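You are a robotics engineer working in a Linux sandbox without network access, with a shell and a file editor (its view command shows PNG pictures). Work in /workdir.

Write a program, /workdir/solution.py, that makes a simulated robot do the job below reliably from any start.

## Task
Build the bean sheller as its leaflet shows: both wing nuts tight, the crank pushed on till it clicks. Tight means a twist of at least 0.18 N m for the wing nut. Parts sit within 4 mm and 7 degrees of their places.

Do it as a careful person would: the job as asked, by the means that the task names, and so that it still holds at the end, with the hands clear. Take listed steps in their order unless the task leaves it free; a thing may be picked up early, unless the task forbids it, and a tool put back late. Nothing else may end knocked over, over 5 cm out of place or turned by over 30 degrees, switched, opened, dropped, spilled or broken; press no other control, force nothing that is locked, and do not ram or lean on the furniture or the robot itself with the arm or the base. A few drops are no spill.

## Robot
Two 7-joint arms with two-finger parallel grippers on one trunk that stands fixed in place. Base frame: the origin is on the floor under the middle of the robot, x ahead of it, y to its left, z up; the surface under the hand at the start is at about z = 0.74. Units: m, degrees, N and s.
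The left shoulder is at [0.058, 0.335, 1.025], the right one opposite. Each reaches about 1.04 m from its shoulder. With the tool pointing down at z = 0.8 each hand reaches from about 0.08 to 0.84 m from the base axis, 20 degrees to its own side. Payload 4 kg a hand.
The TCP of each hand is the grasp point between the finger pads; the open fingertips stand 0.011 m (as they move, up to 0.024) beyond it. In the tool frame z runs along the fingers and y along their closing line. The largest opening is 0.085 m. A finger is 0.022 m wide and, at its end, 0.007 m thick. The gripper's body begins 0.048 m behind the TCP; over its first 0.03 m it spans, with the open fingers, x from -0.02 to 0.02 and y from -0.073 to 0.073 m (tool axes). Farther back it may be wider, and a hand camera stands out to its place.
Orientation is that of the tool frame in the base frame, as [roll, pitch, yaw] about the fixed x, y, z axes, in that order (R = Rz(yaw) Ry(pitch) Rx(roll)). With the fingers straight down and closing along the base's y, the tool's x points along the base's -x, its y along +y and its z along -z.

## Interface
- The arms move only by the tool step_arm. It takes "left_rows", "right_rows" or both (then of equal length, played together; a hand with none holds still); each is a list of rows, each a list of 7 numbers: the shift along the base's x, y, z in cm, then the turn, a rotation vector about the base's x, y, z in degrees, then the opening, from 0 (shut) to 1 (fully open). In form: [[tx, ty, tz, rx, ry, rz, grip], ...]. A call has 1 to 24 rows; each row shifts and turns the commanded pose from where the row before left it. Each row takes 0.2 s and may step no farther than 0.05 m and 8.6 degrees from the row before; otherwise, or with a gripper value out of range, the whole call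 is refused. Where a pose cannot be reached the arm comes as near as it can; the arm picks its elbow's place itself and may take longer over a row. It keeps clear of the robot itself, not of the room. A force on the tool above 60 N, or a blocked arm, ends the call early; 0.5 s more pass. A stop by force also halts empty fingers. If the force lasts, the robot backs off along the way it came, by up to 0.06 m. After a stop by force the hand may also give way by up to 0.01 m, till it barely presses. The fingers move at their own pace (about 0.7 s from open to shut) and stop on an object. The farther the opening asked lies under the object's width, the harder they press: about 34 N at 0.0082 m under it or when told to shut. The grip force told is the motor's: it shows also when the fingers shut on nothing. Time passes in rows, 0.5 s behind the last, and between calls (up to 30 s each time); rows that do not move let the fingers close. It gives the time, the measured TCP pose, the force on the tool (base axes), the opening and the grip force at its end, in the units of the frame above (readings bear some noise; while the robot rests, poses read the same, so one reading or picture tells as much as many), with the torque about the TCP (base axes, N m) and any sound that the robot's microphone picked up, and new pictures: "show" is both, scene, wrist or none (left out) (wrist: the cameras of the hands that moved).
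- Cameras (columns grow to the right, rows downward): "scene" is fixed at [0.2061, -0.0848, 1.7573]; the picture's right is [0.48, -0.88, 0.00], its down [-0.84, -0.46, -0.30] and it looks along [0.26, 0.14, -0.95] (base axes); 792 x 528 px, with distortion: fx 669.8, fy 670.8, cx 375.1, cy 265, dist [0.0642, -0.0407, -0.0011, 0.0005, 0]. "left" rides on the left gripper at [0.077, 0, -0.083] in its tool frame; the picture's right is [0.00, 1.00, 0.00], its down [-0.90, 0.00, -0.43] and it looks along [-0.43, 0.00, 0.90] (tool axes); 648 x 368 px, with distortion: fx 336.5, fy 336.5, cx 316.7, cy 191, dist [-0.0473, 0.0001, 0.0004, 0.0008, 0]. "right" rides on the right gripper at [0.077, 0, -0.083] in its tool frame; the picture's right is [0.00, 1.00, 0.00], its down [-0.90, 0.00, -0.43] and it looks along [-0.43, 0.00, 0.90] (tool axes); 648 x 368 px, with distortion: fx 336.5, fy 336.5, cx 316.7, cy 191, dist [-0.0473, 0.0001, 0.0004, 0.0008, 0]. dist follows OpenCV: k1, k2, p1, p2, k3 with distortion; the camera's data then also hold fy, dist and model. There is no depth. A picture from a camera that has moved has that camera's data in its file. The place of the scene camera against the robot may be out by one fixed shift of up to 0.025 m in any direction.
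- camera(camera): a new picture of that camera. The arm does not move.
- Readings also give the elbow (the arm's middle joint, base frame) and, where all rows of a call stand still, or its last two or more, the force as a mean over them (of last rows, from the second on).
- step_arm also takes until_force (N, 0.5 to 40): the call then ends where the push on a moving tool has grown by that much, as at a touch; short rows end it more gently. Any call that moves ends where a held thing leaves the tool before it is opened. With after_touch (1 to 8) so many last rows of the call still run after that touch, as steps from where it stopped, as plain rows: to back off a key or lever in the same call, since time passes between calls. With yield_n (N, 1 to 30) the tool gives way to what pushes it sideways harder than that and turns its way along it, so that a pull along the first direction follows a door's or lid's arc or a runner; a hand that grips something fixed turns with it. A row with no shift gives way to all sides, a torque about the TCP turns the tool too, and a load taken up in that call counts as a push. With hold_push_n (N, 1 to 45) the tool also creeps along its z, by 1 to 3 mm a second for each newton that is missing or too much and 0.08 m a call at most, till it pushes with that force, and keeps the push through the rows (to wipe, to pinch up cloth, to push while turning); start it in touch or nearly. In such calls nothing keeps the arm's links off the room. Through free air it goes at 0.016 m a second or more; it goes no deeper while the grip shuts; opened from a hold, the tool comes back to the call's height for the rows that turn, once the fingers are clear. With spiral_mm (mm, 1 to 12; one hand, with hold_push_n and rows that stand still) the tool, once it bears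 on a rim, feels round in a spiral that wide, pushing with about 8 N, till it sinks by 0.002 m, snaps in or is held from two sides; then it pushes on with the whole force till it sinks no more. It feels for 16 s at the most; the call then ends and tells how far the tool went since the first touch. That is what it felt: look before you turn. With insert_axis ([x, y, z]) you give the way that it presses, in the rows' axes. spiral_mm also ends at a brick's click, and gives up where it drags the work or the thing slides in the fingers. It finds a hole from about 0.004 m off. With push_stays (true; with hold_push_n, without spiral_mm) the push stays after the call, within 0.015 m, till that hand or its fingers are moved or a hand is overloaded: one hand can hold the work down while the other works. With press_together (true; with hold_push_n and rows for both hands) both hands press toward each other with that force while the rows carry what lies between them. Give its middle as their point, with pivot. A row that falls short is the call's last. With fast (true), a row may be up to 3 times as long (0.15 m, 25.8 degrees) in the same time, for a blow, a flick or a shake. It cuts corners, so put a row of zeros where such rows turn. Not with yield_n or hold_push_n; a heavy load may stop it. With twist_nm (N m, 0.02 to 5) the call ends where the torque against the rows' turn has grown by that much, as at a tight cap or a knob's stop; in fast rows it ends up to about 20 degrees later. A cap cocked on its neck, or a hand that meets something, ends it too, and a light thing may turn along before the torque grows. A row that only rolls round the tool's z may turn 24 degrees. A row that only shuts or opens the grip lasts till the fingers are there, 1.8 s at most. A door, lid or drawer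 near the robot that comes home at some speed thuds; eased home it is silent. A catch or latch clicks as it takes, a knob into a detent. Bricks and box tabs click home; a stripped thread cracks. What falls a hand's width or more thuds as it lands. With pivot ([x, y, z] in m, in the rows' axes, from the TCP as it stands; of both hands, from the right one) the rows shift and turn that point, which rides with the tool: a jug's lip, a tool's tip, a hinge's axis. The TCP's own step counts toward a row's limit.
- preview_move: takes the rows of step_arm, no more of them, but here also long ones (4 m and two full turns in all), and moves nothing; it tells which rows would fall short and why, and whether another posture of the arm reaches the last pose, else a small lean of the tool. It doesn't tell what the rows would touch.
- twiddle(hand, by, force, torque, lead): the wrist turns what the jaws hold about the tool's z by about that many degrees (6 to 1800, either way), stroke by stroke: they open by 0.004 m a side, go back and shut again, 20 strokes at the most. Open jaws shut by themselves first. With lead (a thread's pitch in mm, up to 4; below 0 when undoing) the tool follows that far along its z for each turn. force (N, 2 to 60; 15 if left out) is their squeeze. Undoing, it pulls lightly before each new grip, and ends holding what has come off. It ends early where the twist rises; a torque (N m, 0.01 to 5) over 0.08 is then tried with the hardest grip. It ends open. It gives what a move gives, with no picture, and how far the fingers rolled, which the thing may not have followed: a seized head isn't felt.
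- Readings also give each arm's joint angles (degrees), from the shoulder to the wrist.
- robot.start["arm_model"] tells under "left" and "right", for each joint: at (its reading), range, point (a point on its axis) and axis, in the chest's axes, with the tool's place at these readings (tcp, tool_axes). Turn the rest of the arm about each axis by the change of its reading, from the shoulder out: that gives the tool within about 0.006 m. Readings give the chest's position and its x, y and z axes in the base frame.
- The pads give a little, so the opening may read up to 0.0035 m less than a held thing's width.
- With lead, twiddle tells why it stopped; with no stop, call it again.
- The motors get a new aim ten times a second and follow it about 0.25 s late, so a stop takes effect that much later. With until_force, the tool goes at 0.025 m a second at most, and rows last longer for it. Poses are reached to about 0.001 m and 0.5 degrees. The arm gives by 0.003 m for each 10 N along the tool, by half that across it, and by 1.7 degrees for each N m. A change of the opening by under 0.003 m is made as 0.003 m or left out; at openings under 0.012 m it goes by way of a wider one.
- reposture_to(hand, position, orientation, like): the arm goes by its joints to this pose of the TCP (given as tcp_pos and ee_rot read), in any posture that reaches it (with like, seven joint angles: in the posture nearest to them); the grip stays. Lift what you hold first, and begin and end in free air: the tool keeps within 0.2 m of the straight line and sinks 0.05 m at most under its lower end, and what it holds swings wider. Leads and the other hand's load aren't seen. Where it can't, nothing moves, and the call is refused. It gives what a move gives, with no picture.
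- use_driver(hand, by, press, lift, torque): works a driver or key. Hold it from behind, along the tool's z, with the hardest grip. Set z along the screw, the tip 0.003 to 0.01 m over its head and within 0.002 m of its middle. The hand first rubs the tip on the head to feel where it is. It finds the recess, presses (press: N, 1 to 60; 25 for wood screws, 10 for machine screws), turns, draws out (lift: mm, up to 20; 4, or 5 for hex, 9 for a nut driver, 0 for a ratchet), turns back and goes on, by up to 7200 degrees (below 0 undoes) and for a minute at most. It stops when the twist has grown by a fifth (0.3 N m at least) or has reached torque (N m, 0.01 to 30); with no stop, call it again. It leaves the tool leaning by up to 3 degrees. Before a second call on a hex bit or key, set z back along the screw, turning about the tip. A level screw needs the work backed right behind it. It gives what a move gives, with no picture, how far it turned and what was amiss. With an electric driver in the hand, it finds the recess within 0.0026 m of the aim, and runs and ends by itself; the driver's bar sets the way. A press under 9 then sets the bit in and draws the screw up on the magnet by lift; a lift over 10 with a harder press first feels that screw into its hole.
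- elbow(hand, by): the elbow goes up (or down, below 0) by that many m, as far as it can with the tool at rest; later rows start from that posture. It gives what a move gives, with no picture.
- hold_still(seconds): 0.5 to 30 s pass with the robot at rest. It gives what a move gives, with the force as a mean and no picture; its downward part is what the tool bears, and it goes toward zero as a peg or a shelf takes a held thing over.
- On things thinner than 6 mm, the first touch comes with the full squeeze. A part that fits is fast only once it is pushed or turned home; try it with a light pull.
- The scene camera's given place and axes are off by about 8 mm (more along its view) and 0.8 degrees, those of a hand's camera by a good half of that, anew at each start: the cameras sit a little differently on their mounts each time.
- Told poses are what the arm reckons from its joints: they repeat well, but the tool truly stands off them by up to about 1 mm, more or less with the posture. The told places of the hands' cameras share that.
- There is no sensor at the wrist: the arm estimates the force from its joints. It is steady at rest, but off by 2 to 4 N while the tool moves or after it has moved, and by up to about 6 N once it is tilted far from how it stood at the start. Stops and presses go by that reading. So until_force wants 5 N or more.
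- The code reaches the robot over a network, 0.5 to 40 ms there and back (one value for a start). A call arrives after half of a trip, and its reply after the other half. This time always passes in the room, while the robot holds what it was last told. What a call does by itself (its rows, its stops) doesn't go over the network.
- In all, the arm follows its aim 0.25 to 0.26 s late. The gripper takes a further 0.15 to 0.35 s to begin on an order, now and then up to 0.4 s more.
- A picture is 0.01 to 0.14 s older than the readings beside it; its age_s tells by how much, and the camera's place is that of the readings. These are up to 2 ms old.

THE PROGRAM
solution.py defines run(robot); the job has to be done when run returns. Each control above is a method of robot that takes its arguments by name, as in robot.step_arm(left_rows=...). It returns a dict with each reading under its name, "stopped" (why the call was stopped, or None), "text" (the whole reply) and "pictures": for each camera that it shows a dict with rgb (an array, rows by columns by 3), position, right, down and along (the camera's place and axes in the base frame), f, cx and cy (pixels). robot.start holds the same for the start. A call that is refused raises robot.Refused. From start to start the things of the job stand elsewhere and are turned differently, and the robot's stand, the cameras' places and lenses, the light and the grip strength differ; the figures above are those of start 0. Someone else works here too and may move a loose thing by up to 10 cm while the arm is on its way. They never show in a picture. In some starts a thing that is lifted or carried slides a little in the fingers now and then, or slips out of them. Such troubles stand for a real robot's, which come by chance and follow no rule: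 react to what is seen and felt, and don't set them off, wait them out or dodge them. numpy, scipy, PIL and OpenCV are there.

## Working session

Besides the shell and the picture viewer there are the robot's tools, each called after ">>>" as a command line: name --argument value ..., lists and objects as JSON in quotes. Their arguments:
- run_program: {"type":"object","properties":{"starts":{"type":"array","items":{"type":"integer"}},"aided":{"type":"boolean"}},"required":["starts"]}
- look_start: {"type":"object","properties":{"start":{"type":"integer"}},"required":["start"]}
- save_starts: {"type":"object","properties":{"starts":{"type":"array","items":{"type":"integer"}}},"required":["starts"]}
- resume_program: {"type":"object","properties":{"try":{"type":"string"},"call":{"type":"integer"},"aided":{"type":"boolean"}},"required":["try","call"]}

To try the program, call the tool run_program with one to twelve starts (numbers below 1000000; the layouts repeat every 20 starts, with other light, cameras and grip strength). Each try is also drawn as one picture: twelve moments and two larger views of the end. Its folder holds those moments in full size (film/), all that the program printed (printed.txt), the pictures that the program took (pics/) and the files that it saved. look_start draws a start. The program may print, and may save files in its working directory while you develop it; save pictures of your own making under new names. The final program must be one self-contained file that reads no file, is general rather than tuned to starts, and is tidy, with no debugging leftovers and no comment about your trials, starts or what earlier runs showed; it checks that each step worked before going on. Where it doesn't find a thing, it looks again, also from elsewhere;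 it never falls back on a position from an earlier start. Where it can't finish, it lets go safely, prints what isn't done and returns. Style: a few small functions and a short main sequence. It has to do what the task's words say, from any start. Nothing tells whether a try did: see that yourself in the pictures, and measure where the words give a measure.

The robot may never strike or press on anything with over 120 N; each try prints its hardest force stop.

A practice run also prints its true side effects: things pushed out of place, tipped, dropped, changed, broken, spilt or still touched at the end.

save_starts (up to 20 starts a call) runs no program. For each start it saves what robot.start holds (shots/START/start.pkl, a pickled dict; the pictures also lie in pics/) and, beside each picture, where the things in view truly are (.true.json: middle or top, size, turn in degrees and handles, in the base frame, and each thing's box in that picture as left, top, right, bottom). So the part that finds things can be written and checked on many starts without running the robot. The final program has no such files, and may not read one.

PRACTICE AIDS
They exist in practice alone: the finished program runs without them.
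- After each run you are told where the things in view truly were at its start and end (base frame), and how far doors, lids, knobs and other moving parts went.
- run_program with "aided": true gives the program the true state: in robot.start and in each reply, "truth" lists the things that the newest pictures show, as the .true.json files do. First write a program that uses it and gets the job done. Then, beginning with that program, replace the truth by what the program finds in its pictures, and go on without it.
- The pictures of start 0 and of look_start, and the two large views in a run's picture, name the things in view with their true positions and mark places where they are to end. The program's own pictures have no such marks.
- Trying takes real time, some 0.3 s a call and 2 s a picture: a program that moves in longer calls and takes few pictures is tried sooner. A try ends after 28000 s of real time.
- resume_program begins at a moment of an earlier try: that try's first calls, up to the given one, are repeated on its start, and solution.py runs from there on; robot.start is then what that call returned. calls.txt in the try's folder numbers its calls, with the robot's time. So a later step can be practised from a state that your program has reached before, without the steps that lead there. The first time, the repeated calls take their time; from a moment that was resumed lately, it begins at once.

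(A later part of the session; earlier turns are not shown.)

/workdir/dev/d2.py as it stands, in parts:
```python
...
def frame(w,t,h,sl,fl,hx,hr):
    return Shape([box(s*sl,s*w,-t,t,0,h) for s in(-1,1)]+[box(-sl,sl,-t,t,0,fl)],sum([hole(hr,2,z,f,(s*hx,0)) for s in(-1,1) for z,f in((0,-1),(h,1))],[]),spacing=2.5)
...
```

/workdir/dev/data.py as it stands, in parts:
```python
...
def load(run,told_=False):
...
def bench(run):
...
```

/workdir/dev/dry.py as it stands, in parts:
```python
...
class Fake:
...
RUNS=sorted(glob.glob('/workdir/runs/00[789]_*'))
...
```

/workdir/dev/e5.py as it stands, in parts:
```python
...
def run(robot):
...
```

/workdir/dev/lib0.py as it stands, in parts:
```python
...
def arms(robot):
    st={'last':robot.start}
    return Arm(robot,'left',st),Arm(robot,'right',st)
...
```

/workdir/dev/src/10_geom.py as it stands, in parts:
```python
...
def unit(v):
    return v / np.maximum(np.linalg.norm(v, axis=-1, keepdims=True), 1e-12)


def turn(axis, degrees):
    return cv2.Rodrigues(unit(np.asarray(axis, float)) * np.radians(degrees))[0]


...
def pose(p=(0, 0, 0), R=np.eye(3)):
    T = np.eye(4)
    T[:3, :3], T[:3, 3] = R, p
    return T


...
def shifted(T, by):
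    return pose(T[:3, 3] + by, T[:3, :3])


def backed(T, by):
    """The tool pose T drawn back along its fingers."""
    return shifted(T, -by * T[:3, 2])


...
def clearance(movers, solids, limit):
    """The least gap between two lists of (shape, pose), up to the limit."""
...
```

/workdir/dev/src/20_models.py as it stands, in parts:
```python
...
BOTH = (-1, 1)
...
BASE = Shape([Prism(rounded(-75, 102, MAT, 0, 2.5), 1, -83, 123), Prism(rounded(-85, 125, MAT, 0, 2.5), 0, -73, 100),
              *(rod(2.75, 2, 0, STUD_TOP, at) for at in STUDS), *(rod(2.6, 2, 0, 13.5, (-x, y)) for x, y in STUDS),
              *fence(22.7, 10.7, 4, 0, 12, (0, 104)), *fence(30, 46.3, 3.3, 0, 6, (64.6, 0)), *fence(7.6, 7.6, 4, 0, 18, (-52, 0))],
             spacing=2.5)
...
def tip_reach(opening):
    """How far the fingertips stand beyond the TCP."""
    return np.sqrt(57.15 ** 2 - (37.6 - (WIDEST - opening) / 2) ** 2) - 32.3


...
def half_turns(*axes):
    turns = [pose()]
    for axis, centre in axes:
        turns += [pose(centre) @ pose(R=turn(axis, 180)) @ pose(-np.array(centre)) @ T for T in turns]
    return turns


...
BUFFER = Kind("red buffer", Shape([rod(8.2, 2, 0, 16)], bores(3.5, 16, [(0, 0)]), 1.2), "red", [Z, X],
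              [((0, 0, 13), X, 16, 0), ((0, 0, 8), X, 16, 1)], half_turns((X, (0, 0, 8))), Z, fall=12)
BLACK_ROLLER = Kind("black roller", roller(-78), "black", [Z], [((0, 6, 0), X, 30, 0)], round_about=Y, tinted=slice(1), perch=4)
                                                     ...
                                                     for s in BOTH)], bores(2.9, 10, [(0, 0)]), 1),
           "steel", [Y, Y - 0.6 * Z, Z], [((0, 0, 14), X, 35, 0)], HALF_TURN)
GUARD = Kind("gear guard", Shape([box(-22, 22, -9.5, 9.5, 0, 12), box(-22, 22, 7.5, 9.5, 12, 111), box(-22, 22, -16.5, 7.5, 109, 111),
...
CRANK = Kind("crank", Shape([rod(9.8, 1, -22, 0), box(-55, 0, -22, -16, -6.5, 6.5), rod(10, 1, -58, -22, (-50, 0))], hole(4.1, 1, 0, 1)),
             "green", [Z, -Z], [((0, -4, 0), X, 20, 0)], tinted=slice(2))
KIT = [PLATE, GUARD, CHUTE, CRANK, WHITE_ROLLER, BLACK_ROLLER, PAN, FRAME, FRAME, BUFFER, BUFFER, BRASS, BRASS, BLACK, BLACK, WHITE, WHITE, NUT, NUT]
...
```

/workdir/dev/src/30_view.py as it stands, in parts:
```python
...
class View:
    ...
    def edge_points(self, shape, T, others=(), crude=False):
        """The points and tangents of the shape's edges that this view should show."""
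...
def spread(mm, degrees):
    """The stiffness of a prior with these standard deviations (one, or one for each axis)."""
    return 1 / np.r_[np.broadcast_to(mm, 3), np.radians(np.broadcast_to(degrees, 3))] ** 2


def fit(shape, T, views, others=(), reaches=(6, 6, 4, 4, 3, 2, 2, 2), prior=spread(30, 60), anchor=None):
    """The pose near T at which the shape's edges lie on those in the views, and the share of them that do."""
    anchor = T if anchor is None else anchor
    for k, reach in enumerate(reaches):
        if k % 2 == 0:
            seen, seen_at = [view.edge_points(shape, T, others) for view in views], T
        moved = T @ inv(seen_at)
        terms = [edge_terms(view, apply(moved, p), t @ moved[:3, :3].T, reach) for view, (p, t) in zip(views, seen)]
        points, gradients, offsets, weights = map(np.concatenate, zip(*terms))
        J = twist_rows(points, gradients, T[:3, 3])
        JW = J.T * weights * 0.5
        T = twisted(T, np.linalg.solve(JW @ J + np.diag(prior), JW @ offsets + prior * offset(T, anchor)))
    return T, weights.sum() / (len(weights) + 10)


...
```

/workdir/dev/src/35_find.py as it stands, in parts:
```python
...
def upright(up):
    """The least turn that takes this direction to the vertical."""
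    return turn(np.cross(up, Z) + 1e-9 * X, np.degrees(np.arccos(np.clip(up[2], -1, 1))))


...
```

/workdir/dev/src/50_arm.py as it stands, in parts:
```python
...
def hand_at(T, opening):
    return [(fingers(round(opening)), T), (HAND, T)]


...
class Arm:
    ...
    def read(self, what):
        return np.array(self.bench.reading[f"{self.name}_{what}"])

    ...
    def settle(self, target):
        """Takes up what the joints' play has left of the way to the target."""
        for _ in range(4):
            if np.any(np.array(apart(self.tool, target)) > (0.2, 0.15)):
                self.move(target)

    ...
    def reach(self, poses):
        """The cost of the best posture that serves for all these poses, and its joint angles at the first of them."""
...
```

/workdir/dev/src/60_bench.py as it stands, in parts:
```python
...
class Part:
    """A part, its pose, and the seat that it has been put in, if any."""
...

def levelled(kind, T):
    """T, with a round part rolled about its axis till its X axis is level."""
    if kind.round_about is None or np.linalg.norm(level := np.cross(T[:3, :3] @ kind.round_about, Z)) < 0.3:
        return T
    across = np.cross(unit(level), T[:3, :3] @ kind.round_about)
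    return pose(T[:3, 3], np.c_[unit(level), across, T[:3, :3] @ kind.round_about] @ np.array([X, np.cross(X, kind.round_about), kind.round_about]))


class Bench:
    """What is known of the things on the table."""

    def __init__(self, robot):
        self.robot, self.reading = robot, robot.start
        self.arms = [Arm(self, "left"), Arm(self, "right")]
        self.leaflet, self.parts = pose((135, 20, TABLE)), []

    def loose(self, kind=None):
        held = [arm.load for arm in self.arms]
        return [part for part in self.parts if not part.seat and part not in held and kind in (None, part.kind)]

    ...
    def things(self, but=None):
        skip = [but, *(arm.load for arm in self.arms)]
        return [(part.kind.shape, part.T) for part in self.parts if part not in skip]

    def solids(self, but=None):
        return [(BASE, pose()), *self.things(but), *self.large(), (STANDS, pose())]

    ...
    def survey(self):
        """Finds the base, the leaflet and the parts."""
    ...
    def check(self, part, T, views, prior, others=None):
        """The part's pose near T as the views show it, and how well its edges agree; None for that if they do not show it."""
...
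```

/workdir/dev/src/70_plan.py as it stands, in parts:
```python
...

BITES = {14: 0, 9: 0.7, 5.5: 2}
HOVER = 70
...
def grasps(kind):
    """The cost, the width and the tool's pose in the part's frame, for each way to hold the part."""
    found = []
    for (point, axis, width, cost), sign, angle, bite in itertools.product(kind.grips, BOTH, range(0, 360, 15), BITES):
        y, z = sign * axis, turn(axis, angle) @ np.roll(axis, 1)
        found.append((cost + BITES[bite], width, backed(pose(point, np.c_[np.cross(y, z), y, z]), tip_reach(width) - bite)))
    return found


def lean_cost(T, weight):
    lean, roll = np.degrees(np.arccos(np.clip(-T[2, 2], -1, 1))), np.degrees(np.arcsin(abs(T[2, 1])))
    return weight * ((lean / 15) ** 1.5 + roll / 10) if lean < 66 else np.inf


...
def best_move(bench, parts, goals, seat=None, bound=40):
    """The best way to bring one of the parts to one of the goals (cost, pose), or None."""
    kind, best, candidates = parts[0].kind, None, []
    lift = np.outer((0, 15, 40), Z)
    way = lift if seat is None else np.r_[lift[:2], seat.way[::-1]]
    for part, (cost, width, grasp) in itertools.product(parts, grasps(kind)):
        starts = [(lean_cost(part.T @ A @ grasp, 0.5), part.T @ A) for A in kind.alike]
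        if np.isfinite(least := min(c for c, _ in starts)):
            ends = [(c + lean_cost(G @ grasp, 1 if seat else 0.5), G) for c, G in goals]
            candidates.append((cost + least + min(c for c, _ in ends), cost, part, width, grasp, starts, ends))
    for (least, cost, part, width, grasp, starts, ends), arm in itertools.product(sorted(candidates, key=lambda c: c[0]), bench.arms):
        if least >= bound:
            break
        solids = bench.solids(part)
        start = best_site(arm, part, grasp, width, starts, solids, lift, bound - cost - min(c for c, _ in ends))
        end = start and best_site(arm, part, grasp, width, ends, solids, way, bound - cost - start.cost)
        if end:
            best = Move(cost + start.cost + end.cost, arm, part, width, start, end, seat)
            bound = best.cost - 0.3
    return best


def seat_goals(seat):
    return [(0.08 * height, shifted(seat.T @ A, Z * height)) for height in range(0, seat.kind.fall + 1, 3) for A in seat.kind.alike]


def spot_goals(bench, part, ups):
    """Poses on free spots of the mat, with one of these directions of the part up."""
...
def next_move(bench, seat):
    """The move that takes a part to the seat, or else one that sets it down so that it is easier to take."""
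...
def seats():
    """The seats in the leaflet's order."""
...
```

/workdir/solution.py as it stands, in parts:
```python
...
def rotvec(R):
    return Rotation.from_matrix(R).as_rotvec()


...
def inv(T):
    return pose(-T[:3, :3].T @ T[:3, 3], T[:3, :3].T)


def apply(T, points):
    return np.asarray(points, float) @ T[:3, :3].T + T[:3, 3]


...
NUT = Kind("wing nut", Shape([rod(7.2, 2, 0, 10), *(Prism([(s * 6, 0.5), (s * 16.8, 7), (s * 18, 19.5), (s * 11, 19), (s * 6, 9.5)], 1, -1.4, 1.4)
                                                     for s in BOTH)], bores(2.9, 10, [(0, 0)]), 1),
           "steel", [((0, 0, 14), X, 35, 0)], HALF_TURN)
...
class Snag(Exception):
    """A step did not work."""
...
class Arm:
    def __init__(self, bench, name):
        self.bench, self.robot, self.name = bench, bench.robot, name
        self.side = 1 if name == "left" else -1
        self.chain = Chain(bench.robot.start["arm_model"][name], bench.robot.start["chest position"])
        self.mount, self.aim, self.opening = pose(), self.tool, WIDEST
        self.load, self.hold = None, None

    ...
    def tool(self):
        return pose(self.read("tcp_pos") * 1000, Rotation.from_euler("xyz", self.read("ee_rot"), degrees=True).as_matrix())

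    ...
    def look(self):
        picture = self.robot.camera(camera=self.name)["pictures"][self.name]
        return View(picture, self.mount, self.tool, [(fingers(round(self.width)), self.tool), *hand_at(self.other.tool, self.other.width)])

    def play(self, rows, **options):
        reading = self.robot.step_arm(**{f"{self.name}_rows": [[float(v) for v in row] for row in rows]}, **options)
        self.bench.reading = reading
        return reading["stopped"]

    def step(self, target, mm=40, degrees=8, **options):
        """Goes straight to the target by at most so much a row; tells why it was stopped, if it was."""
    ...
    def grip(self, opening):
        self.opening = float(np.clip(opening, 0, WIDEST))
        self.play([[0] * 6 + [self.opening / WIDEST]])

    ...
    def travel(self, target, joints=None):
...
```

```bash
cd /workdir/dev; export OMP_NUM_THREADS=1; python3 - <<'E'
s=open('src/70_plan.py').read()
s=s.replace('''BITES = {14: 0, 9: 0.7, 5.5: 2}''','''BITES = {(0, 14): 0, (0, 9): 0.7, (0, 5.5): 2, (0, 3): 4, (4.5, 4): 3.5, (-4.5, 4): 3.5, (5.5, 9): 3, (-5.5, 9): 3}''')
s=s.replace('''    for (point, axis, width, cost), sign, angle, bite in itertools.product(kind.grips, BOTH, range(0, 360, 15), BITES):
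        y, z = sign * axis, turn(axis, angle) @ np.roll(axis, 1)
        found.append((cost + BITES[bite], width, backed(pose(point, np.c_[np.cross(y, z), y, z]), tip_reach(width) - bite)))
''','''    for (point, axis, width, cost), sign, angle, (aside, bite) in itertools.product(kind.grips, BOTH, range(0, 360, 15), BITES):
        y, z = sign * axis, turn(axis, angle) @ np.roll(axis, 1)
        found.append((cost + BITES[aside, bite], width, pose(point, np.c_[np.cross(y, z), y, z]) @ pose((aside, 0, bite - tip_reach(width)))))
''')
s=s.replace('''def seat_goals(seat):
    return [(0.08 * height, shifted(seat.T @ A, Z * height)) for height in range(0, seat.kind.fall + 1, 3) for A in seat.kind.alike]
''','''def seat_goals(seat):
    """The poses at which a part may be let go into the seat, with their costs."""
    turns = half_turns((Y, (0, 0, 0))) if seat.kind is CRANK else seat.kind.alike
    return [(0.08 * height, shifted(seat.T @ A, Z * height)) for height in range(0, seat.kind.fall + 1, 3) for A in turns]
''')
open('src/70_plan.py','w').write(s)
s=open('src/60_bench.py').read()
i=s.index('def levelled');j=s.index('class Bench')
s=s[:i]+'''def levelled(kind, T):
    """T, with a round part rolled about its axis till its X axis is level, or square to the mat if it stands upright."""
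    if kind.round_about is None:
        return T
    axis = T[:3, :3] @ kind.round_about
    level = unit(np.cross(axis, Z if abs(axis[2]) < 0.97 else Y))
    return pose(T[:3, 3], np.c_[level, np.cross(level, axis), axis] @ [X, np.cross(X, kind.round_about), kind.round_about])


'''+s[j:]
open('src/60_bench.py','w').write(s)
s=open('src/20_models.py').read()
s=s.replace("[((0, -4, 0), X, 20, 0)]","[((0, -2, 0), X, 20, 0)]")
s=s.replace('''"steel", [Y, Y - 0.6 * Z, Z], [((0, 0, 14), X, 35, 0)]''','''"steel", [Y, Y - 0.6 * Z, Z], [((0, 0, 15), X, 35, 0)]''')
open('src/20_models.py','w').write(s)
E
timeout 550 python3 dry.py 1 0 | cut -c1-150
```

```text
start20 sim 418 cpu 72
  side frame    l cost  2.3 (0.5 1.1) w 60 open 76 76 lean 0 0 tip [ 0. -0. 91.] fall 0 0.9s 
  side frame    l cost  1.6 (0.1 0.7) w 60 open 76 76 lean 0 0 tip [-0. -0. 91.] fall 0 0.4s 
  brass bearing l cost  6.1 (1.4 2.7) w 24 open 40 40 lean 0 0 tip [0. 0. 5.] fall 30 3.5s 
  brass bearing r cost 12.3 (4.3 4.5) w 24 open 40 40 lean 20 15 tip [-5. -0.  7.] fall 12 5.5s 
  black roller  l cost  0.8 (0.4 0.4) w 30 open 46 46 lean 1 0 tip [ -0.   6. -14.] fall 0 0.8s 
  white bearing l cost  1.8 (0.4 1.4) w 24 open 40 40 lean 0 0 tip [-0.  0.  6.] fall 15 2.0s 
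  white bearing r cost  2.0 (0.5 1.5) w 24 open 40 40 lean 0 0 tip [-0.  0.  6.] fall 12 1.1s 
  white roller  l cost  1.0 (0.6 0.4) w 30 open 46 46 lean 0 0 tip [  0.   6. -14.] fall 0 0.7s 
  black bearing r cost  5.7 (1.8 2.0) w 24 open 40 40 lean 0 0 tip [0. 0. 3.] fall 9 3.2s 
  black bearing r cost  5.0 (1.4 1.6) w 24 open 40 40 lean 0 0 tip [ 0. -0.  3.] fall 9 1.3s 
  red buffer    r cost  4.4 (0.2 2.2) w 16 open 32 32 lean 1 0 tip [-0.  0.  8.] fall 12 17.5s 
  red buffer    r cost  6.0 (0.3 2.1) w 16 open 32 32 lean 0 0 tip [ 0. -5.  9.] fall 12 18.9s 
  pod pan       r cost  5.3 (0.5 1.7) w 1 open 17 17 lean 0 0 tip [26. -0.  9.] fall 0 4.2s 
  feed chute    l cost  1.0 (0.5 0.5) w 56 open 72 72 lean 1 0 tip [ 0.  0. 48.] fall 0 0.6s 
  top plate     l cost  4.4 (3.5 0.2) w 56 open 72 72 lean 0 0 tip [-0. -0. -3.] fall 0 1.0s 
  wing nut      l cost 14.4 (7.4 3.5) w 35 open 51 51 lean 60 30 tip [ 0. -2.  9.] fall 0 3.0s 
  FAIL there is no way to take the wing nut
  gear guard    l cost  1.4 (0.8 0.5) w 44 open 60 60 lean 0 0 tip [-0. -2. 84.] fall 0 0.6s 
  crank         r cost 13.2 (4.7 4.5) w 20 open 36 36 lean 15 15 tip [-0. -1. -3.] fall 0 2.3s 
_start6 sim 456 cpu 93
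  side frame    l cost  2.2 (0.4 1.2) w 60 open 76 76 lean 0 0 tip [ 0. -0. 91.] fall 0 0.9s 
  side frame    l cost  2.0 (0.1 1.2) w 60 open 76 76 lean 0 0 tip [ 0.  0. 91.] fall 0 0.5s 
  brass bearing r cost  8.6 (0.6 4.5) w 24 open 40 40 lean 0 0 tip [ 5. -0.  6.] fall 3 7.5s 
  brass bearing r cost  5.8 (1.2 2.6) w 24 open 40 40 lean 1 0 tip [0. 0. 4.] fall 30 2.0s 
  black roller  l cost  1.5 (0.4 0.4) w 30 open 46 46 lean 0 0 tip [ 0.  6. -9.] fall 0 0.7s 
  white bearing l cost  3.9 (1.1 2.8) w 24 open 40 40 lean 15 15 tip [-4.  0.  6.] fall 9 4.3s 
  white bearing r cost  3.2 (1.7 1.5) w 24 open 40 40 lean 1 0 tip [0. 0. 6.] fall 12 1.2s 
  white roller  l cost  0.8 (0.4 0.4) w 30 open 46 46 lean 1 0 tip [ -0.   6. -14.] fall 0 0.7s 
  black bearing r cost  8.3 (1.7 3.1) w 24 open 40 40 lean 15 15 tip [-5.  0.  6.] fall 9 3.0s 
  black bearing r cost  8.0 (1.8 2.7) w 24 open 40 40 lean 15 15 tip [-5. -0.  6.] fall 6 1.4s 
  red buffer    r cost  6.4 (0.8 2.2) w 16 open 32 32 lean 15 15 tip [-0.  5. 10.] fall 12 44.6s 
  red buffer    r cost  4.5 (0.3 2.1) w 16 open 32 32 lean 0 0 tip [0. 0. 8.] fall 12 11.6s 
  pod pan       l cost  6.4 (0.6 2.8) w 1 open 17 17 lean 1 0 tip [26. -0.  8.] fall 0 5.4s 
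  feed chute    l cost  2.4 (0.7 1.7) w 56 open 72 72 lean 14 15 tip [ 4. -0. 48.] fall 0 0.8s 
  top plate     l cost  1.7 (0.5 0.6) w 56 open 72 72 lean 0 0 tip [ 0. -0. -3.] fall 0 0.7s 
  wing nut      r cost 14.2 (7.3 3.4) w 35 open 51 51 lean 60 30 tip [-0. -2.  9.] fall 0 2.6s 
  wing nut      r cost 17.0 (7.2 6.3) w 35 open 51 51 lean 45 45 tip [-0. -0.  9.] fall 0 1.0s 
  gear guard    l cost  6.4 (1.4 1.5) w 44 open 60 60 lean 15 15 tip [-0.  3. 95.] fall 0 1.0s 
  crank         r cost 12.5 (4.0 4.5) w 20 open 36 36 lean 15 15 tip [-0. -1. -3.] fall 0 2.1s 
```

```bash
cd /workdir/dev; export OMP_NUM_THREADS=1; cat > t1.py <<'E'
from dry import *
i=1;run=RUNS[i];n=0
R=Fake(n);b=Bench(R);b.reading=R.r
cal=pickle.load(open('cal.pkl','rb'))
for a in b.arms: a.chain.frame=inv(cal[run,a.name][0])
b.leaflet=pickle.load(open('leaf.pkl','rb'))[run];K={k.name:k for k in KIT}
b.parts=[Part(K[f[0]],levelled(K[f[0]],f[1])) for f in pickle.load(open(f'found_{run[-7:]}.pkl','rb'))]
for p in b.loose(NUT):
  print(p.T)
  out=[]
  for c,w,H in grasps(p.kind):
    for A in p.kind.alike:
      T=p.T@A@H
      if lean_cost(T,1)<99:
        out.append((clearance(hand_at(T,w),b.solids(p),4),clearance(hand_at(T,w+9),b.solids(p),4),clearance(hand_at(T,w+9),[(p.kind.shape,p.T)],4),c,w,lean_cost(T,.5),b.arms[1].reach([backed(T,70),T])[0]))
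  print(np.array(sorted(out,key=lambda o:-min(o[:3]))[:12:2]))
E
python3 t1.py
```

```text
[[  -0.94    0.29   -0.16 -185.32]
 [  -0.16    0.04    0.99 -161.59]
 [   0.29    0.96    0.01   -5.87]
 [   0.      0.      0.      1.  ]]
[[-0.93 -0.93  3.74  3.5  35.    3.73  1.17]
 [-0.93 -0.93  3.74  3.5  35.    3.73  0.94]
 [-1.17 -1.17  4.    3.5  35.    4.93  1.64]
 [-1.17 -1.17  4.    3.5  35.    4.93  1.86]
 [-2.17 -2.17  4.    3.   35.    4.93  1.56]
 [-2.17 -2.17  4.    3.   35.    4.93  1.79]]
[[  -0.77   -0.      0.64 -134.78]
 [   0.64    0.      0.77 -407.26]
 [  -0.      1.      0.     -4.75]
 [   0.      0.      0.      1.  ]]
[[ 4.    4.    3.66  4.   35.    0.01  1.88]
 [ 4.    4.    3.66  4.   35.    0.01  1.49]
 [ 3.21  4.    3.73  3.5  35.    0.01  1.81]
 [ 3.21  4.    3.73  3.5  35.    0.01  1.43]
 [ 3.2   4.    3.8   3.5  35.    0.01  1.99]
 [ 3.2   4.    3.8   3.5  35.    0.01  1.59]]
```

```bash
cd /workdir/dev; export OMP_NUM_THREADS=1; python3 - <<'E'
s=open('src/20_models.py').read()
s=s.replace("[((0, 0, 15), X, 35, 0)]","[((0, 0, 15), X, 35, 0), ((0, 0, 9.4), Z, 19, 8)]")
s=s.replace("[((0, 0, 13), X, 16, 0), ((0, 0, 8), X, 16, 1)], half_turns((X, (0, 0, 8))), Z, fall=12)","[((0, 0, 16.5), X, 16, 0), ((0, 0, 8), X, 16, 1)], half_turns((X, (0, 0, 8))), Z, fall=8)")
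open('src/20_models.py','w').write(s)
s=open('src/70_plan.py').read()
s=s.replace("for height in range(0, seat.kind.fall + 1, 3) for A in turns]","for height in range(seat.kind.fall, -1, -3) for A in turns]")
s=s.replace("ends = [(c + lean_cost(G @ grasp, 1 if seat else 0.5), G) for c, G in goals]","ends = [(c + lean_cost(G @ grasp, weight), G) for c, G in goals]")
s=s.replace("    lift = np.outer((0, 15, 40), Z)\n","    lift, weight = np.outer((0, 15, 40), Z), 0.5 if seat is None else 30 if kind is NUT else 1\n")
open('src/70_plan.py','w').write(s)
s=open('src/30_view.py').read()
s=s.replace('''prior=spread(30, 60), anchor=None):
    """The pose near T at which the shape's edges lie on those in the views, and the share of them that do."""
    anchor = T if anchor is None else anchor
    for k, reach in enumerate(reaches):
        if k % 2 == 0:
            seen, seen_at = [view.edge_points(shape, T, others) for view in views], T
''','''prior=spread(30, 60), pivot=np.zeros(3)):
    """The pose near T at which the shape's edges lie on those in the views, and the share of them that do."""
    anchor = T = T @ pose(pivot)
    for k, reach in enumerate(reaches):
        if k % 2 == 0:
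            seen, seen_at = [view.edge_points(shape, T @ pose(-pivot), others) for view in views], T
''').replace("    return T, weights.sum() / (len(weights) + 10)","    return T @ pose(-pivot), weights.sum() / (len(weights) + 10)")
open('src/30_view.py','w').write(s)
E
cat > src/80_steps.py <<'E'


# ---------------------------------------------------------------- handling parts

IN_HAND = spread((2, 0.6, 0.7), (1, 4, 1))
ON_BASE = spread((1, 1, 0.7), 0.2)
SEATED = spread((0.7, 0.7, 0.1), (0.2, 0.2, 1))


def look_at_load(arm):
    """A view in which the hold on the load has been measured afresh."""
    view = arm.look()
    tool, view.tool = view.tool, pose()
    hold, share = fit(arm.load.kind.shape, arm.hold, [view], prior=IN_HAND, pivot=apply(inv(arm.hold), Z * 12))
    note("in hand", show(pose(Z * -12) @ hold @ inv(arm.hold) @ pose(Z * 12)), share, arm.width)  # dev
    arm.hold, view.tool = hold, tool
    return view


def take(bench, move):
    """Picks the part up and lifts it."""
    arm, part, grasp = move.arm, move.part, inv(move.start.part) @ move.start.tool
    arm.grip(move.start.opening)
    arm.travel(backed(move.start.tool, HOVER), move.start.joints)
    T, edges = bench.check(part, move.start.part, [arm.look()], FLAT)
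    note("before grasp", show(T) - show(move.start.part), edges)  # dev
    if edges is None or edges < SEEN:
        raise Snag(f"the {part.kind.name} is not where it was")
    part.T = T
    arm.move(backed(T @ grasp, 35))
    arm.move(T @ grasp, 3, until_force=7)
    arm.settle(T @ grasp)
    arm.grip(move.width - 9)
    note("gripped", arm.width, arm.read("grip_force"), arm.force, show(inv(T @ grasp) @ arm.tool))  # dev
    if abs(arm.width - move.width + 1) > 4:
        raise Snag(f"the {part.kind.name} is not between the fingers")
    arm.load, arm.hold = part, inv(grasp)
    arm.move(shifted(arm.tool, Z * 25), 5)
    look_at_load(arm)


def seat_as_seen(bench, arm, seat):
    """The correction that takes the seat's drawn place to where this arm finds it now."""
    view = look_at_load(arm)
    load = [(arm.load.kind.shape, view.tool @ arm.hold)]
    fix, share = fit(BASE, pose(), [view], bench.things() + load, prior=ON_BASE, pivot=seat.T[:3, 3])
    note("base seen", show(inv(seat.T) @ fix @ seat.T), share)  # dev
    if seat.mate:
        mate = seat.mate.part
        T, share = fit(mate.kind.shape, fix @ mate.T, [view], [(BASE, fix), *bench.things(mate), *load], (4, 3, 3, 2, 2, 2), SEATED)
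        note("mate seen", show(inv(mate.T) @ inv(fix) @ T), share)  # dev
        fix = T @ inv(mate.T)
    return fix


def sink(arm, seat, goal):
    """Eases the load toward its goal till it is there or bears on something; tells how far it is short."""
    target = goal @ inv(arm.hold)
    stopped = arm.step(shifted(target, -seat.out * (0 if seat.kind.fall else 1.5)), 2, until_force=6)
    note("sink", stopped, show(inv(goal) @ arm.tool @ arm.hold), arm.force)  # dev
    return (arm.tool[:3, 3] - target[:3, 3]) @ seat.out


def bring(bench, move):
    """Carries the load to the mouth of its seat and gives its goal there."""
    arm, seat = move.arm, move.seat
    way = seat.way - Z * (move.end.part[2, 3] - seat.T[2, 3])
    hover = shifted(move.end.part, way[0] + seat.out * 20) @ inv(arm.hold)
    arm.travel(hover, arm.reach([hover, move.end.part @ inv(arm.hold)])[1])
    goal = seat_as_seen(bench, arm, seat) @ move.end.part
    for by in [*way[:-1], way[-1] + seat.out * 8]:
        arm.move(shifted(goal, by) @ inv(arm.hold), 4, until_force=8)
    arm.move(shifted(goal, way[-1] + seat.out * 3) @ inv(arm.hold))
    arm.settle(shifted(goal, way[-1] + seat.out * 3) @ inv(arm.hold))
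    return goal


def insert(arm, seat, goal):
    for _ in range(4):
        if sink(arm, seat, goal) < 1.5:
            return
        arm.look()  # dev
        arm.play([np.zeros(6)] * 2, hold_push_n=8, spiral_mm=4, insert_axis=(arm.chain.frame[:3, :3].T @ -seat.out).tolist())
        note("spiral", arm.bench.reading["text"].split("\n")[0], show(inv(goal) @ arm.tool @ arm.hold))  # dev
        now = arm.tool @ arm.hold
        goal = shifted(now, seat.out * ((goal[:3, 3] - now[:3, 3]) @ seat.out))
    raise Snag(f"the {seat.kind.name} does not go in")


def let_go(arm, opening):
    part, part.T = arm.load, arm.tool @ arm.hold
    arm.grip(opening)
    arm.load = None
    arm.move(backed(arm.tool, 25), 5)
    arm.move(backed(arm.tool, HOVER - 25))
    return part


def set_down(bench, move):
    arm = move.arm
    hover = shifted(move.end.part, Z * 30) @ inv(arm.hold)
    arm.travel(hover, arm.reach([hover, move.end.tool])[1])
    look_at_load(arm)
    arm.move(shifted(move.end.part, Z * 6) @ inv(arm.hold))
    stopped = arm.step(shifted(move.end.part, -Z) @ inv(arm.hold), 1, until_force=5)
    note("set down", stopped, show(inv(move.end.part) @ arm.tool @ arm.hold), arm.force)  # dev
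    part = let_go(arm, move.end.opening)
    part.T, edges = bench.check(part, move.end.part, [arm.look()], FLAT)
    note("lies", show(part.T) - show(move.end.part), edges)  # dev


def fit_in(bench, seat):
    while True:
        move = next_move(bench, seat)
        note("move", seat.kind.name, move.arm.name, round(move.cost, 1), show(move.start.tool), show(move.end.tool), bool(move.seat))  # dev
        take(bench, move)
        if move.seat:
            break
        set_down(bench, move)
    goal = bring(bench, move)
    insert(move.arm, seat, goal)
    part = let_go(move.arm, move.end.opening)
    part.T, part.seat, seat.part = seat.T, seat, part
    T, edges = bench.check(part, seat.T, [move.arm.look()], spread(1.5, 2))
    note("seated", show(inv(seat.T) @ T), edges)  # dev
E
cat > harness.py <<'E'


# ================= dev harness
import pickle, time, json, os, sys, glob, traceback
np.set_printoptions(precision=2,suppress=True,linewidth=200)
SPY=None
def show(T): return np.r_[T[:3,3],np.degrees(rotvec(T[:3,:3]))].round(2)
def note(*a):
    with open('log.txt','a') as f:
        print(f'[{SPY.n} {SPY.t:.0f}s]',*[round(float(x),2) if isinstance(x,(float,np.floating)) else x for x in a],file=f)
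class Spy:
    def __init__(s,robot):
        global SPY
        s._r=robot;s.n=0;s.start=robot.start;s.Refused=robot.Refused;s.t=robot.start['time_s'];s.bench=None;s.shots={};SPY=s
    def __getattr__(s,k):
        f=getattr(s._r,k)
        def g(**kw):
            s.n+=1
            r=f(**kw);s.t=r.get('time_s',s.t)
            with open('texts.txt','a') as o: print(s.n,k,{a:b for a,b in kw.items() if 'rows' not in a},r.get('stopped'),'|',r['text'][:400].split('time_s')[0].replace('\n',' / '),[l for l in r['text'].split('\n') if 'sound' in l.lower() or 'hear' in l.lower()],file=o)
            if k=='camera' and s.bench:
                a=next(a for a in s.bench.arms if a.name==kw['camera'])
                with open('shots.pkl','ab') as o: pickle.dump(dict(n=s.n,arm=a.name,tool=a.tool,mount=a.mount.copy(),width=a.width,load=a.load and a.load.kind.name,hold=a.hold,parts=[(p.kind.name,p.T) for p in s.bench.parts if p is not a.load]),o)
            return r
        return g
def save(b,S,tag):
    st=dict(t=SPY.t,n=SPY.n,tag=tag,pos=[b.reading['left_tcp_pos'],b.reading['right_tcp_pos']],leaf=b.leaflet,
        arms=[(a.chain.frame,a.mount,a.opening,a.load and b.parts.index(a.load),a.hold) for a in b.arms],
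        parts=[(p.kind.name,p.T,p.seat and S.index(p.seat)+1) for p in b.parts],model={k:SPY.start[k] for k in ('arm_model','chest position')})
    pickle.dump(st,open(f'state_{SPY.n:04d}.pkl','wb'));note('== saved',tag)
def restore(robot,S):
    for f in sorted(glob.glob('/workdir/runs/*/state_*.pkl'))[::-1]:
        st=pickle.load(open(f,'rb'))
        if abs(st['t']-robot.start['time_s'])<1 and np.allclose(st['pos'],[robot.start['left_tcp_pos'],robot.start['right_tcp_pos']],atol=1e-3): break
    else: raise Exception('no state')
    robot.start=dict(robot.start,**st['model']);robot.n=st['n'];b=Bench(robot);K={k.name:k for k in KIT};b.leaflet=st['leaf']
    for name,T,i in st['parts']:
        p=Part(K[name],T);b.parts.append(p)
        if i: p.seat=S[i-1];S[i-1].part=p
    for a,(fr,m,o,l,h) in zip(b.arms,st['arms']):
        a.chain.frame,a.mount,a.opening,a.hold=fr,m,o,h;a.load=None if l is None else b.parts[l]
    note('restored',f);return b
def begin(robot):
    robot=Spy(robot);S=seats()
    if robot.t>0: b=robot.bench=restore(robot,S)
    else:
        b=robot.bench=Bench(robot);b.survey();b.arms[0].grip(b.arms[0].opening);save(b,S,'survey')
    return b,S
E
cat > e6.py <<'E'
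def run(robot):
    b,S=begin(robot)
    try:
        for i,seat in enumerate(S[:15]):
            if seat.part: continue
            fit_in(b,seat);b.arms[0].grip(b.arms[0].opening);save(b,S,f'{i} {seat.kind.name}')
    except Snag as e: print('snag',e);note('SNAG',e)
    print('cpu',time.process_time())
E
cat > build.py <<'E'
import sys,glob,re
t=''.join(open(f).read() for f in sorted(glob.glob('/workdir/dev/src/*.py')))
if sys.argv[1]=='final': t=''.join(l for l in t.splitlines(True) if not l.rstrip().endswith('# dev'))
else: t+=open('/workdir/dev/harness.py').read()+open(f'/workdir/dev/{sys.argv[1]}').read()
compile(t,'s','exec');open('/workdir/solution.py','w').write(t);print(len(t.splitlines()),'lines')
E
python3 build.py e6.py
```

```text
1416 lines
```

>>> run_program --starts '[20,36,37,38]'

```text
start 20: the program ran to its end; ended at 337 s after 106 calls; force stops 0; side effects: bs cheek0 is still touched; picture: runs/010_start20/film.png
truly, at the start (base frame, m): side frame middle [0.573, 0.23, 0.811], turned -90.0 degrees; brass bearing middle [0.556, -0.162, 0.76], turned -20.0 degrees; white bearing middle [0.56, -0.098, 0.767], turned 118.0 degrees; black bearing middle [0.589, -0.282, 0.764], turned 165.0 degrees; red buffer middle [0.639, -0.23, 0.748], turned 11.0 degrees; side frame middle [0.573, 0.29, 0.811], turned -90.0 degrees; brass bearing middle [0.642, -0.298, 0.755], turned -112.0 degrees; white bearing middle [0.526, -0.205, 0.767], turned -90.0 degrees; black bearing middle [0.57, -0.234, 0.764], turned 97.0 degrees; red buffer middle [0.671, -0.242, 0.748], turned 93.0 degrees; black roller middle [0.477, 0.347, 0.772], turned 0.0 degrees; white roller middle [0.407, 0.336, 0.772], turned 0.0 degrees; feed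 chute middle [0.666, 0.436, 0.774], turned -21.0 degrees; gear guard middle [0.672, 0.34, 0.795], turned 163.0 degrees; top plate middle [0.333, 0.335, 0.765], turned -90.0 degrees; pod pan middle [0.318, 0.035, 0.765], turned -22.0 degrees
truly, at the end (base frame, m): side frame middle [0.503, -0.022, 0.825], turned -89.0 degrees; brass bearing middle [0.556, -0.162, 0.76], turned -20.0 degrees; white bearing middle [0.56, -0.098, 0.767], turned 118.0 degrees; black bearing middle [0.589, -0.282, 0.764], turned 165.0 degrees; red buffer middle [0.639, -0.23, 0.748], turned 11.0 degrees; side frame middle [0.504, 0.102, 0.825], turned 90.0 degrees; brass bearing middle [0.642, -0.298, 0.754], turned -110.0 degrees; white bearing middle [0.526, -0.205, 0.767], turned -90.0 degrees; black bearing middle [0.57, -0.234, 0.764], turned 97.0 degrees; red buffer middle [0.671, -0.242, 0.748], turned 93.0 degrees; black roller middle [0.477, 0.347, 0.772], turned 0.0 degrees; white roller middle [0.407, 0.336, 0.772], turned 0.0 degrees; feed chute middle [0.666, 0.436, 0.774], turned -21.0 degrees; gear guard middle [0.672, 0.34, 0.795], turned 163.0 degrees; top plate middle [0.333, 0.335, 0.765], turned -90.0 degrees; pod pan middle [0.318, 0.035, 0.765], turned -22.0 degrees
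snag the side frame does not go in
cpu 34.434767745

start 36: the program ran to its end; ended at 815 s after 377 calls; force stops 0; side effects: none; picture: runs/010_start36/film.png
truly, at the start (base frame, m): side frame middle [0.623, 0.28, 0.811], turned -90.0 degrees; brass bearing middle [0.613, -0.038, 0.76], turned -45.0 degrees; white bearing middle [0.7, -0.144, 0.755], turned -42.0 degrees; black bearing middle [0.702, -0.271, 0.752], turned -107.0 degrees; red buffer middle [0.621, -0.251, 0.76], turned -58.0 degrees; side frame middle [0.623, 0.34, 0.811], turned -90.0 degrees; brass bearing middle [0.695, -0.205, 0.748], turned 0.0 degrees; white bearing middle [0.634, -0.106, 0.767], turned -91.0 degrees; black bearing middle [0.587, -0.205, 0.764], turned -26.0 degrees; red buffer middle [0.576, -0.275, 0.76], turned -90.0 degrees; black roller middle [0.527, 0.397, 0.772], turned 0.0 degrees; white roller middle [0.457, 0.386, 0.772], turned 0.0 degrees; feed chute middle [0.626, 0.437, 0.786], turned 11.0 degrees; gear guard middle [0.706, 0.387, 0.795], turned 13.0 degrees; top plate middle [0.383, 0.385, 0.765], turned -90.0 degrees; pod pan middle [0.379, 0.185, 0.765], turned 10.0 degrees
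truly, at the end (base frame, m): side frame middle [0.553, 0.029, 0.825], turned 90.0 degrees; brass bearing middle [0.551, 0.153, 0.814], turned -90.0 degrees; white bearing middle [0.553, 0.029, 0.837], turned -90.0 degrees; black bearing middle [0.554, 0.029, 0.865], turned -90.0 degrees; red buffer middle [0.621, -0.251, 0.76], turned -58.0 degrees; side frame middle [0.552, 0.153, 0.825], turned 90.0 degrees; white bearing middle [0.552, 0.153, 0.837], turned 91.0 degrees; black bearing middle [0.552, 0.152, 0.865], turned 91.0 degrees; red buffer middle [0.503, -0.278, 0.76], turned -107.0 degrees; black roller middle [0.552, 0.103, 0.822], turned 1.0 degrees; white roller middle [0.553, 0.092, 0.853], turned 1.0 degrees; feed chute middle [0.626, 0.437, 0.786], turned 11.0 degrees; gear guard middle [0.706, 0.387, 0.795], turned 13.0 degrees; top plate middle [0.383, 0.385, 0.765], turned -90.0 degrees; pod pan middle [0.379, 0.185, 0.765], turned 10.0 degrees; wing nut middle [0.389, -0.056, 0.759], turned -16.0 degrees
snag the red buffer is not between the fingers
cpu 96.036455497

start 37: the program ran to its end; ended at 329 s after 105 calls; force stops 0; side effects: bs cheek0 is still touched; picture: runs/010_start37/film.png
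truly, at the start (base frame, m): side frame middle [0.523, 0.23, 0.811], turned -90.0 degrees; brass bearing middle [0.49, -0.225, 0.76], turned 1.0 degrees; white bearing middle [0.484, -0.33, 0.767], turned 46.0 degrees; black bearing middle [0.547, -0.219, 0.764], turned 138.0 degrees; red buffer middle [0.55, -0.27, 0.76], turned -27.0 degrees; side frame middle [0.523, 0.29, 0.811], turned -90.0 degrees; brass bearing middle [0.599, -0.202, 0.748], turned -39.0 degrees; white bearing middle [0.481, -0.092, 0.767], turned 31.0 degrees; black bearing middle [0.631, -0.313, 0.752], turned -144.0 degrees; red buffer middle [0.474, -0.279, 0.76], turned 105.0 degrees; black roller middle [0.428, 0.347, 0.772], turned 0.0 degrees; white roller middle [0.358, 0.336, 0.772], turned 0.0 degrees; feed chute middle [0.553, 0.41, 0.786], turned 88.0 degrees; gear guard middle [0.621, 0.329, 0.795], turned -12.0 degrees; top plate middle [0.283, 0.335, 0.765], turned -90.0 degrees; pod pan middle [0.3, 0.113, 0.765], turned -49.0 degrees
truly, at the end (base frame, m): side frame middle [0.453, -0.022, 0.825], turned 91.0 degrees; brass bearing middle [0.49, -0.225, 0.76], turned 1.0 degrees; white bearing middle [0.484, -0.33, 0.767], turned 46.0 degrees; black bearing middle [0.547, -0.219, 0.764], turned 138.0 degrees; red buffer middle [0.55, -0.27, 0.76], turned -27.0 degrees; side frame middle [0.453, 0.102, 0.825], turned -90.0 degrees; brass bearing middle [0.599, -0.202, 0.748], turned -39.0 degrees; white bearing middle [0.481, -0.092, 0.767], turned 31.0 degrees; black bearing middle [0.631, -0.313, 0.752], turned -144.0 degrees; red buffer middle [0.474, -0.279, 0.76], turned 105.0 degrees; black roller middle [0.428, 0.347, 0.772], turned 0.0 degrees; white roller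 middle [0.358, 0.336, 0.772], turned 0.0 degrees; feed chute middle [0.554, 0.41, 0.786], turned 88.0 degrees; gear guard middle [0.621, 0.329, 0.795], turned -12.0 degrees; top plate middle [0.283, 0.335, 0.765], turned -90.0 degrees; pod pan middle [0.3, 0.113, 0.765], turned -49.0 degrees
snag the side frame does not go in
cpu 36.644776116

start 38: the program ran to its end; ended at 608 s after 316 calls; force stops 0; side effects: none; picture: runs/010_start38/film.png
truly, at the start (base frame, m): side frame middle [0.523, 0.23, 0.811], turned -90.0 degrees; brass bearing middle [0.528, -0.114, 0.76], turned 12.0 degrees; white bearing middle [0.613, -0.314, 0.755], turned 11.0 degrees; black bearing middle [0.599, -0.187, 0.752], turned 3.0 degrees; red buffer middle [0.538, -0.223, 0.76], turned -41.0 degrees; side frame middle [0.523, 0.29, 0.811], turned -90.0 degrees; brass bearing middle [0.56, -0.302, 0.76], turned 96.0 degrees; white bearing middle [0.476, -0.205, 0.767], turned -90.0 degrees; black bearing middle [0.512, -0.286, 0.764], turned 14.0 degrees; red buffer middle [0.476, -0.325, 0.76], turned -90.0 degrees; black roller middle [0.428, 0.347, 0.772], turned 0.0 degrees; white roller middle [0.358, 0.336, 0.772], turned 0.0 degrees; feed chute middle [0.611, 0.392, 0.774], turned 120.0 degrees; gear guard middle [0.602, 0.313, 0.795], turned -119.0 degrees; top plate middle [0.283, 0.335, 0.765], turned -90.0 degrees; pod pan middle [0.316, -0.002, 0.765], turned 121.0 degrees
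truly, at the end (base frame, m): side frame middle [0.452, -0.023, 0.825], turned -90.0 degrees; brass bearing middle [0.452, 0.103, 0.814], turned -90.0 degrees; white bearing middle [0.453, -0.023, 0.837], turned 90.0 degrees; red buffer middle [0.538, -0.223, 0.76], turned -41.0 degrees; side frame middle [0.452, 0.102, 0.825], turned -90.0 degrees; brass bearing middle [0.452, -0.022, 0.814], turned 90.0 degrees; white bearing middle [0.453, 0.102, 0.837], turned -90.0 degrees; black bearing middle [0.453, 0.103, 0.865], turned 90.0 degrees; red buffer middle [0.476, -0.325, 0.76], turned -90.0 degrees; black roller middle [0.452, 0.05, 0.822], turned -180.0 degrees; white roller middle [0.453, 0.042, 0.853], turned 0.0 degrees; feed chute middle [0.611, 0.392, 0.774], turned 120.0 degrees; gear guard middle [0.602, 0.313, 0.795], turned -119.0 degrees; top plate middle [0.283, 0.335, 0.765], turned -90.0 degrees; pod pan middle [0.316, -0.002, 0.765], turned 121.0 degrees; wing nut middle [0.44, -0.137, 0.759], turned 7.0 degrees
snag there is no way to take the black bearing
cpu 62.578300696
```

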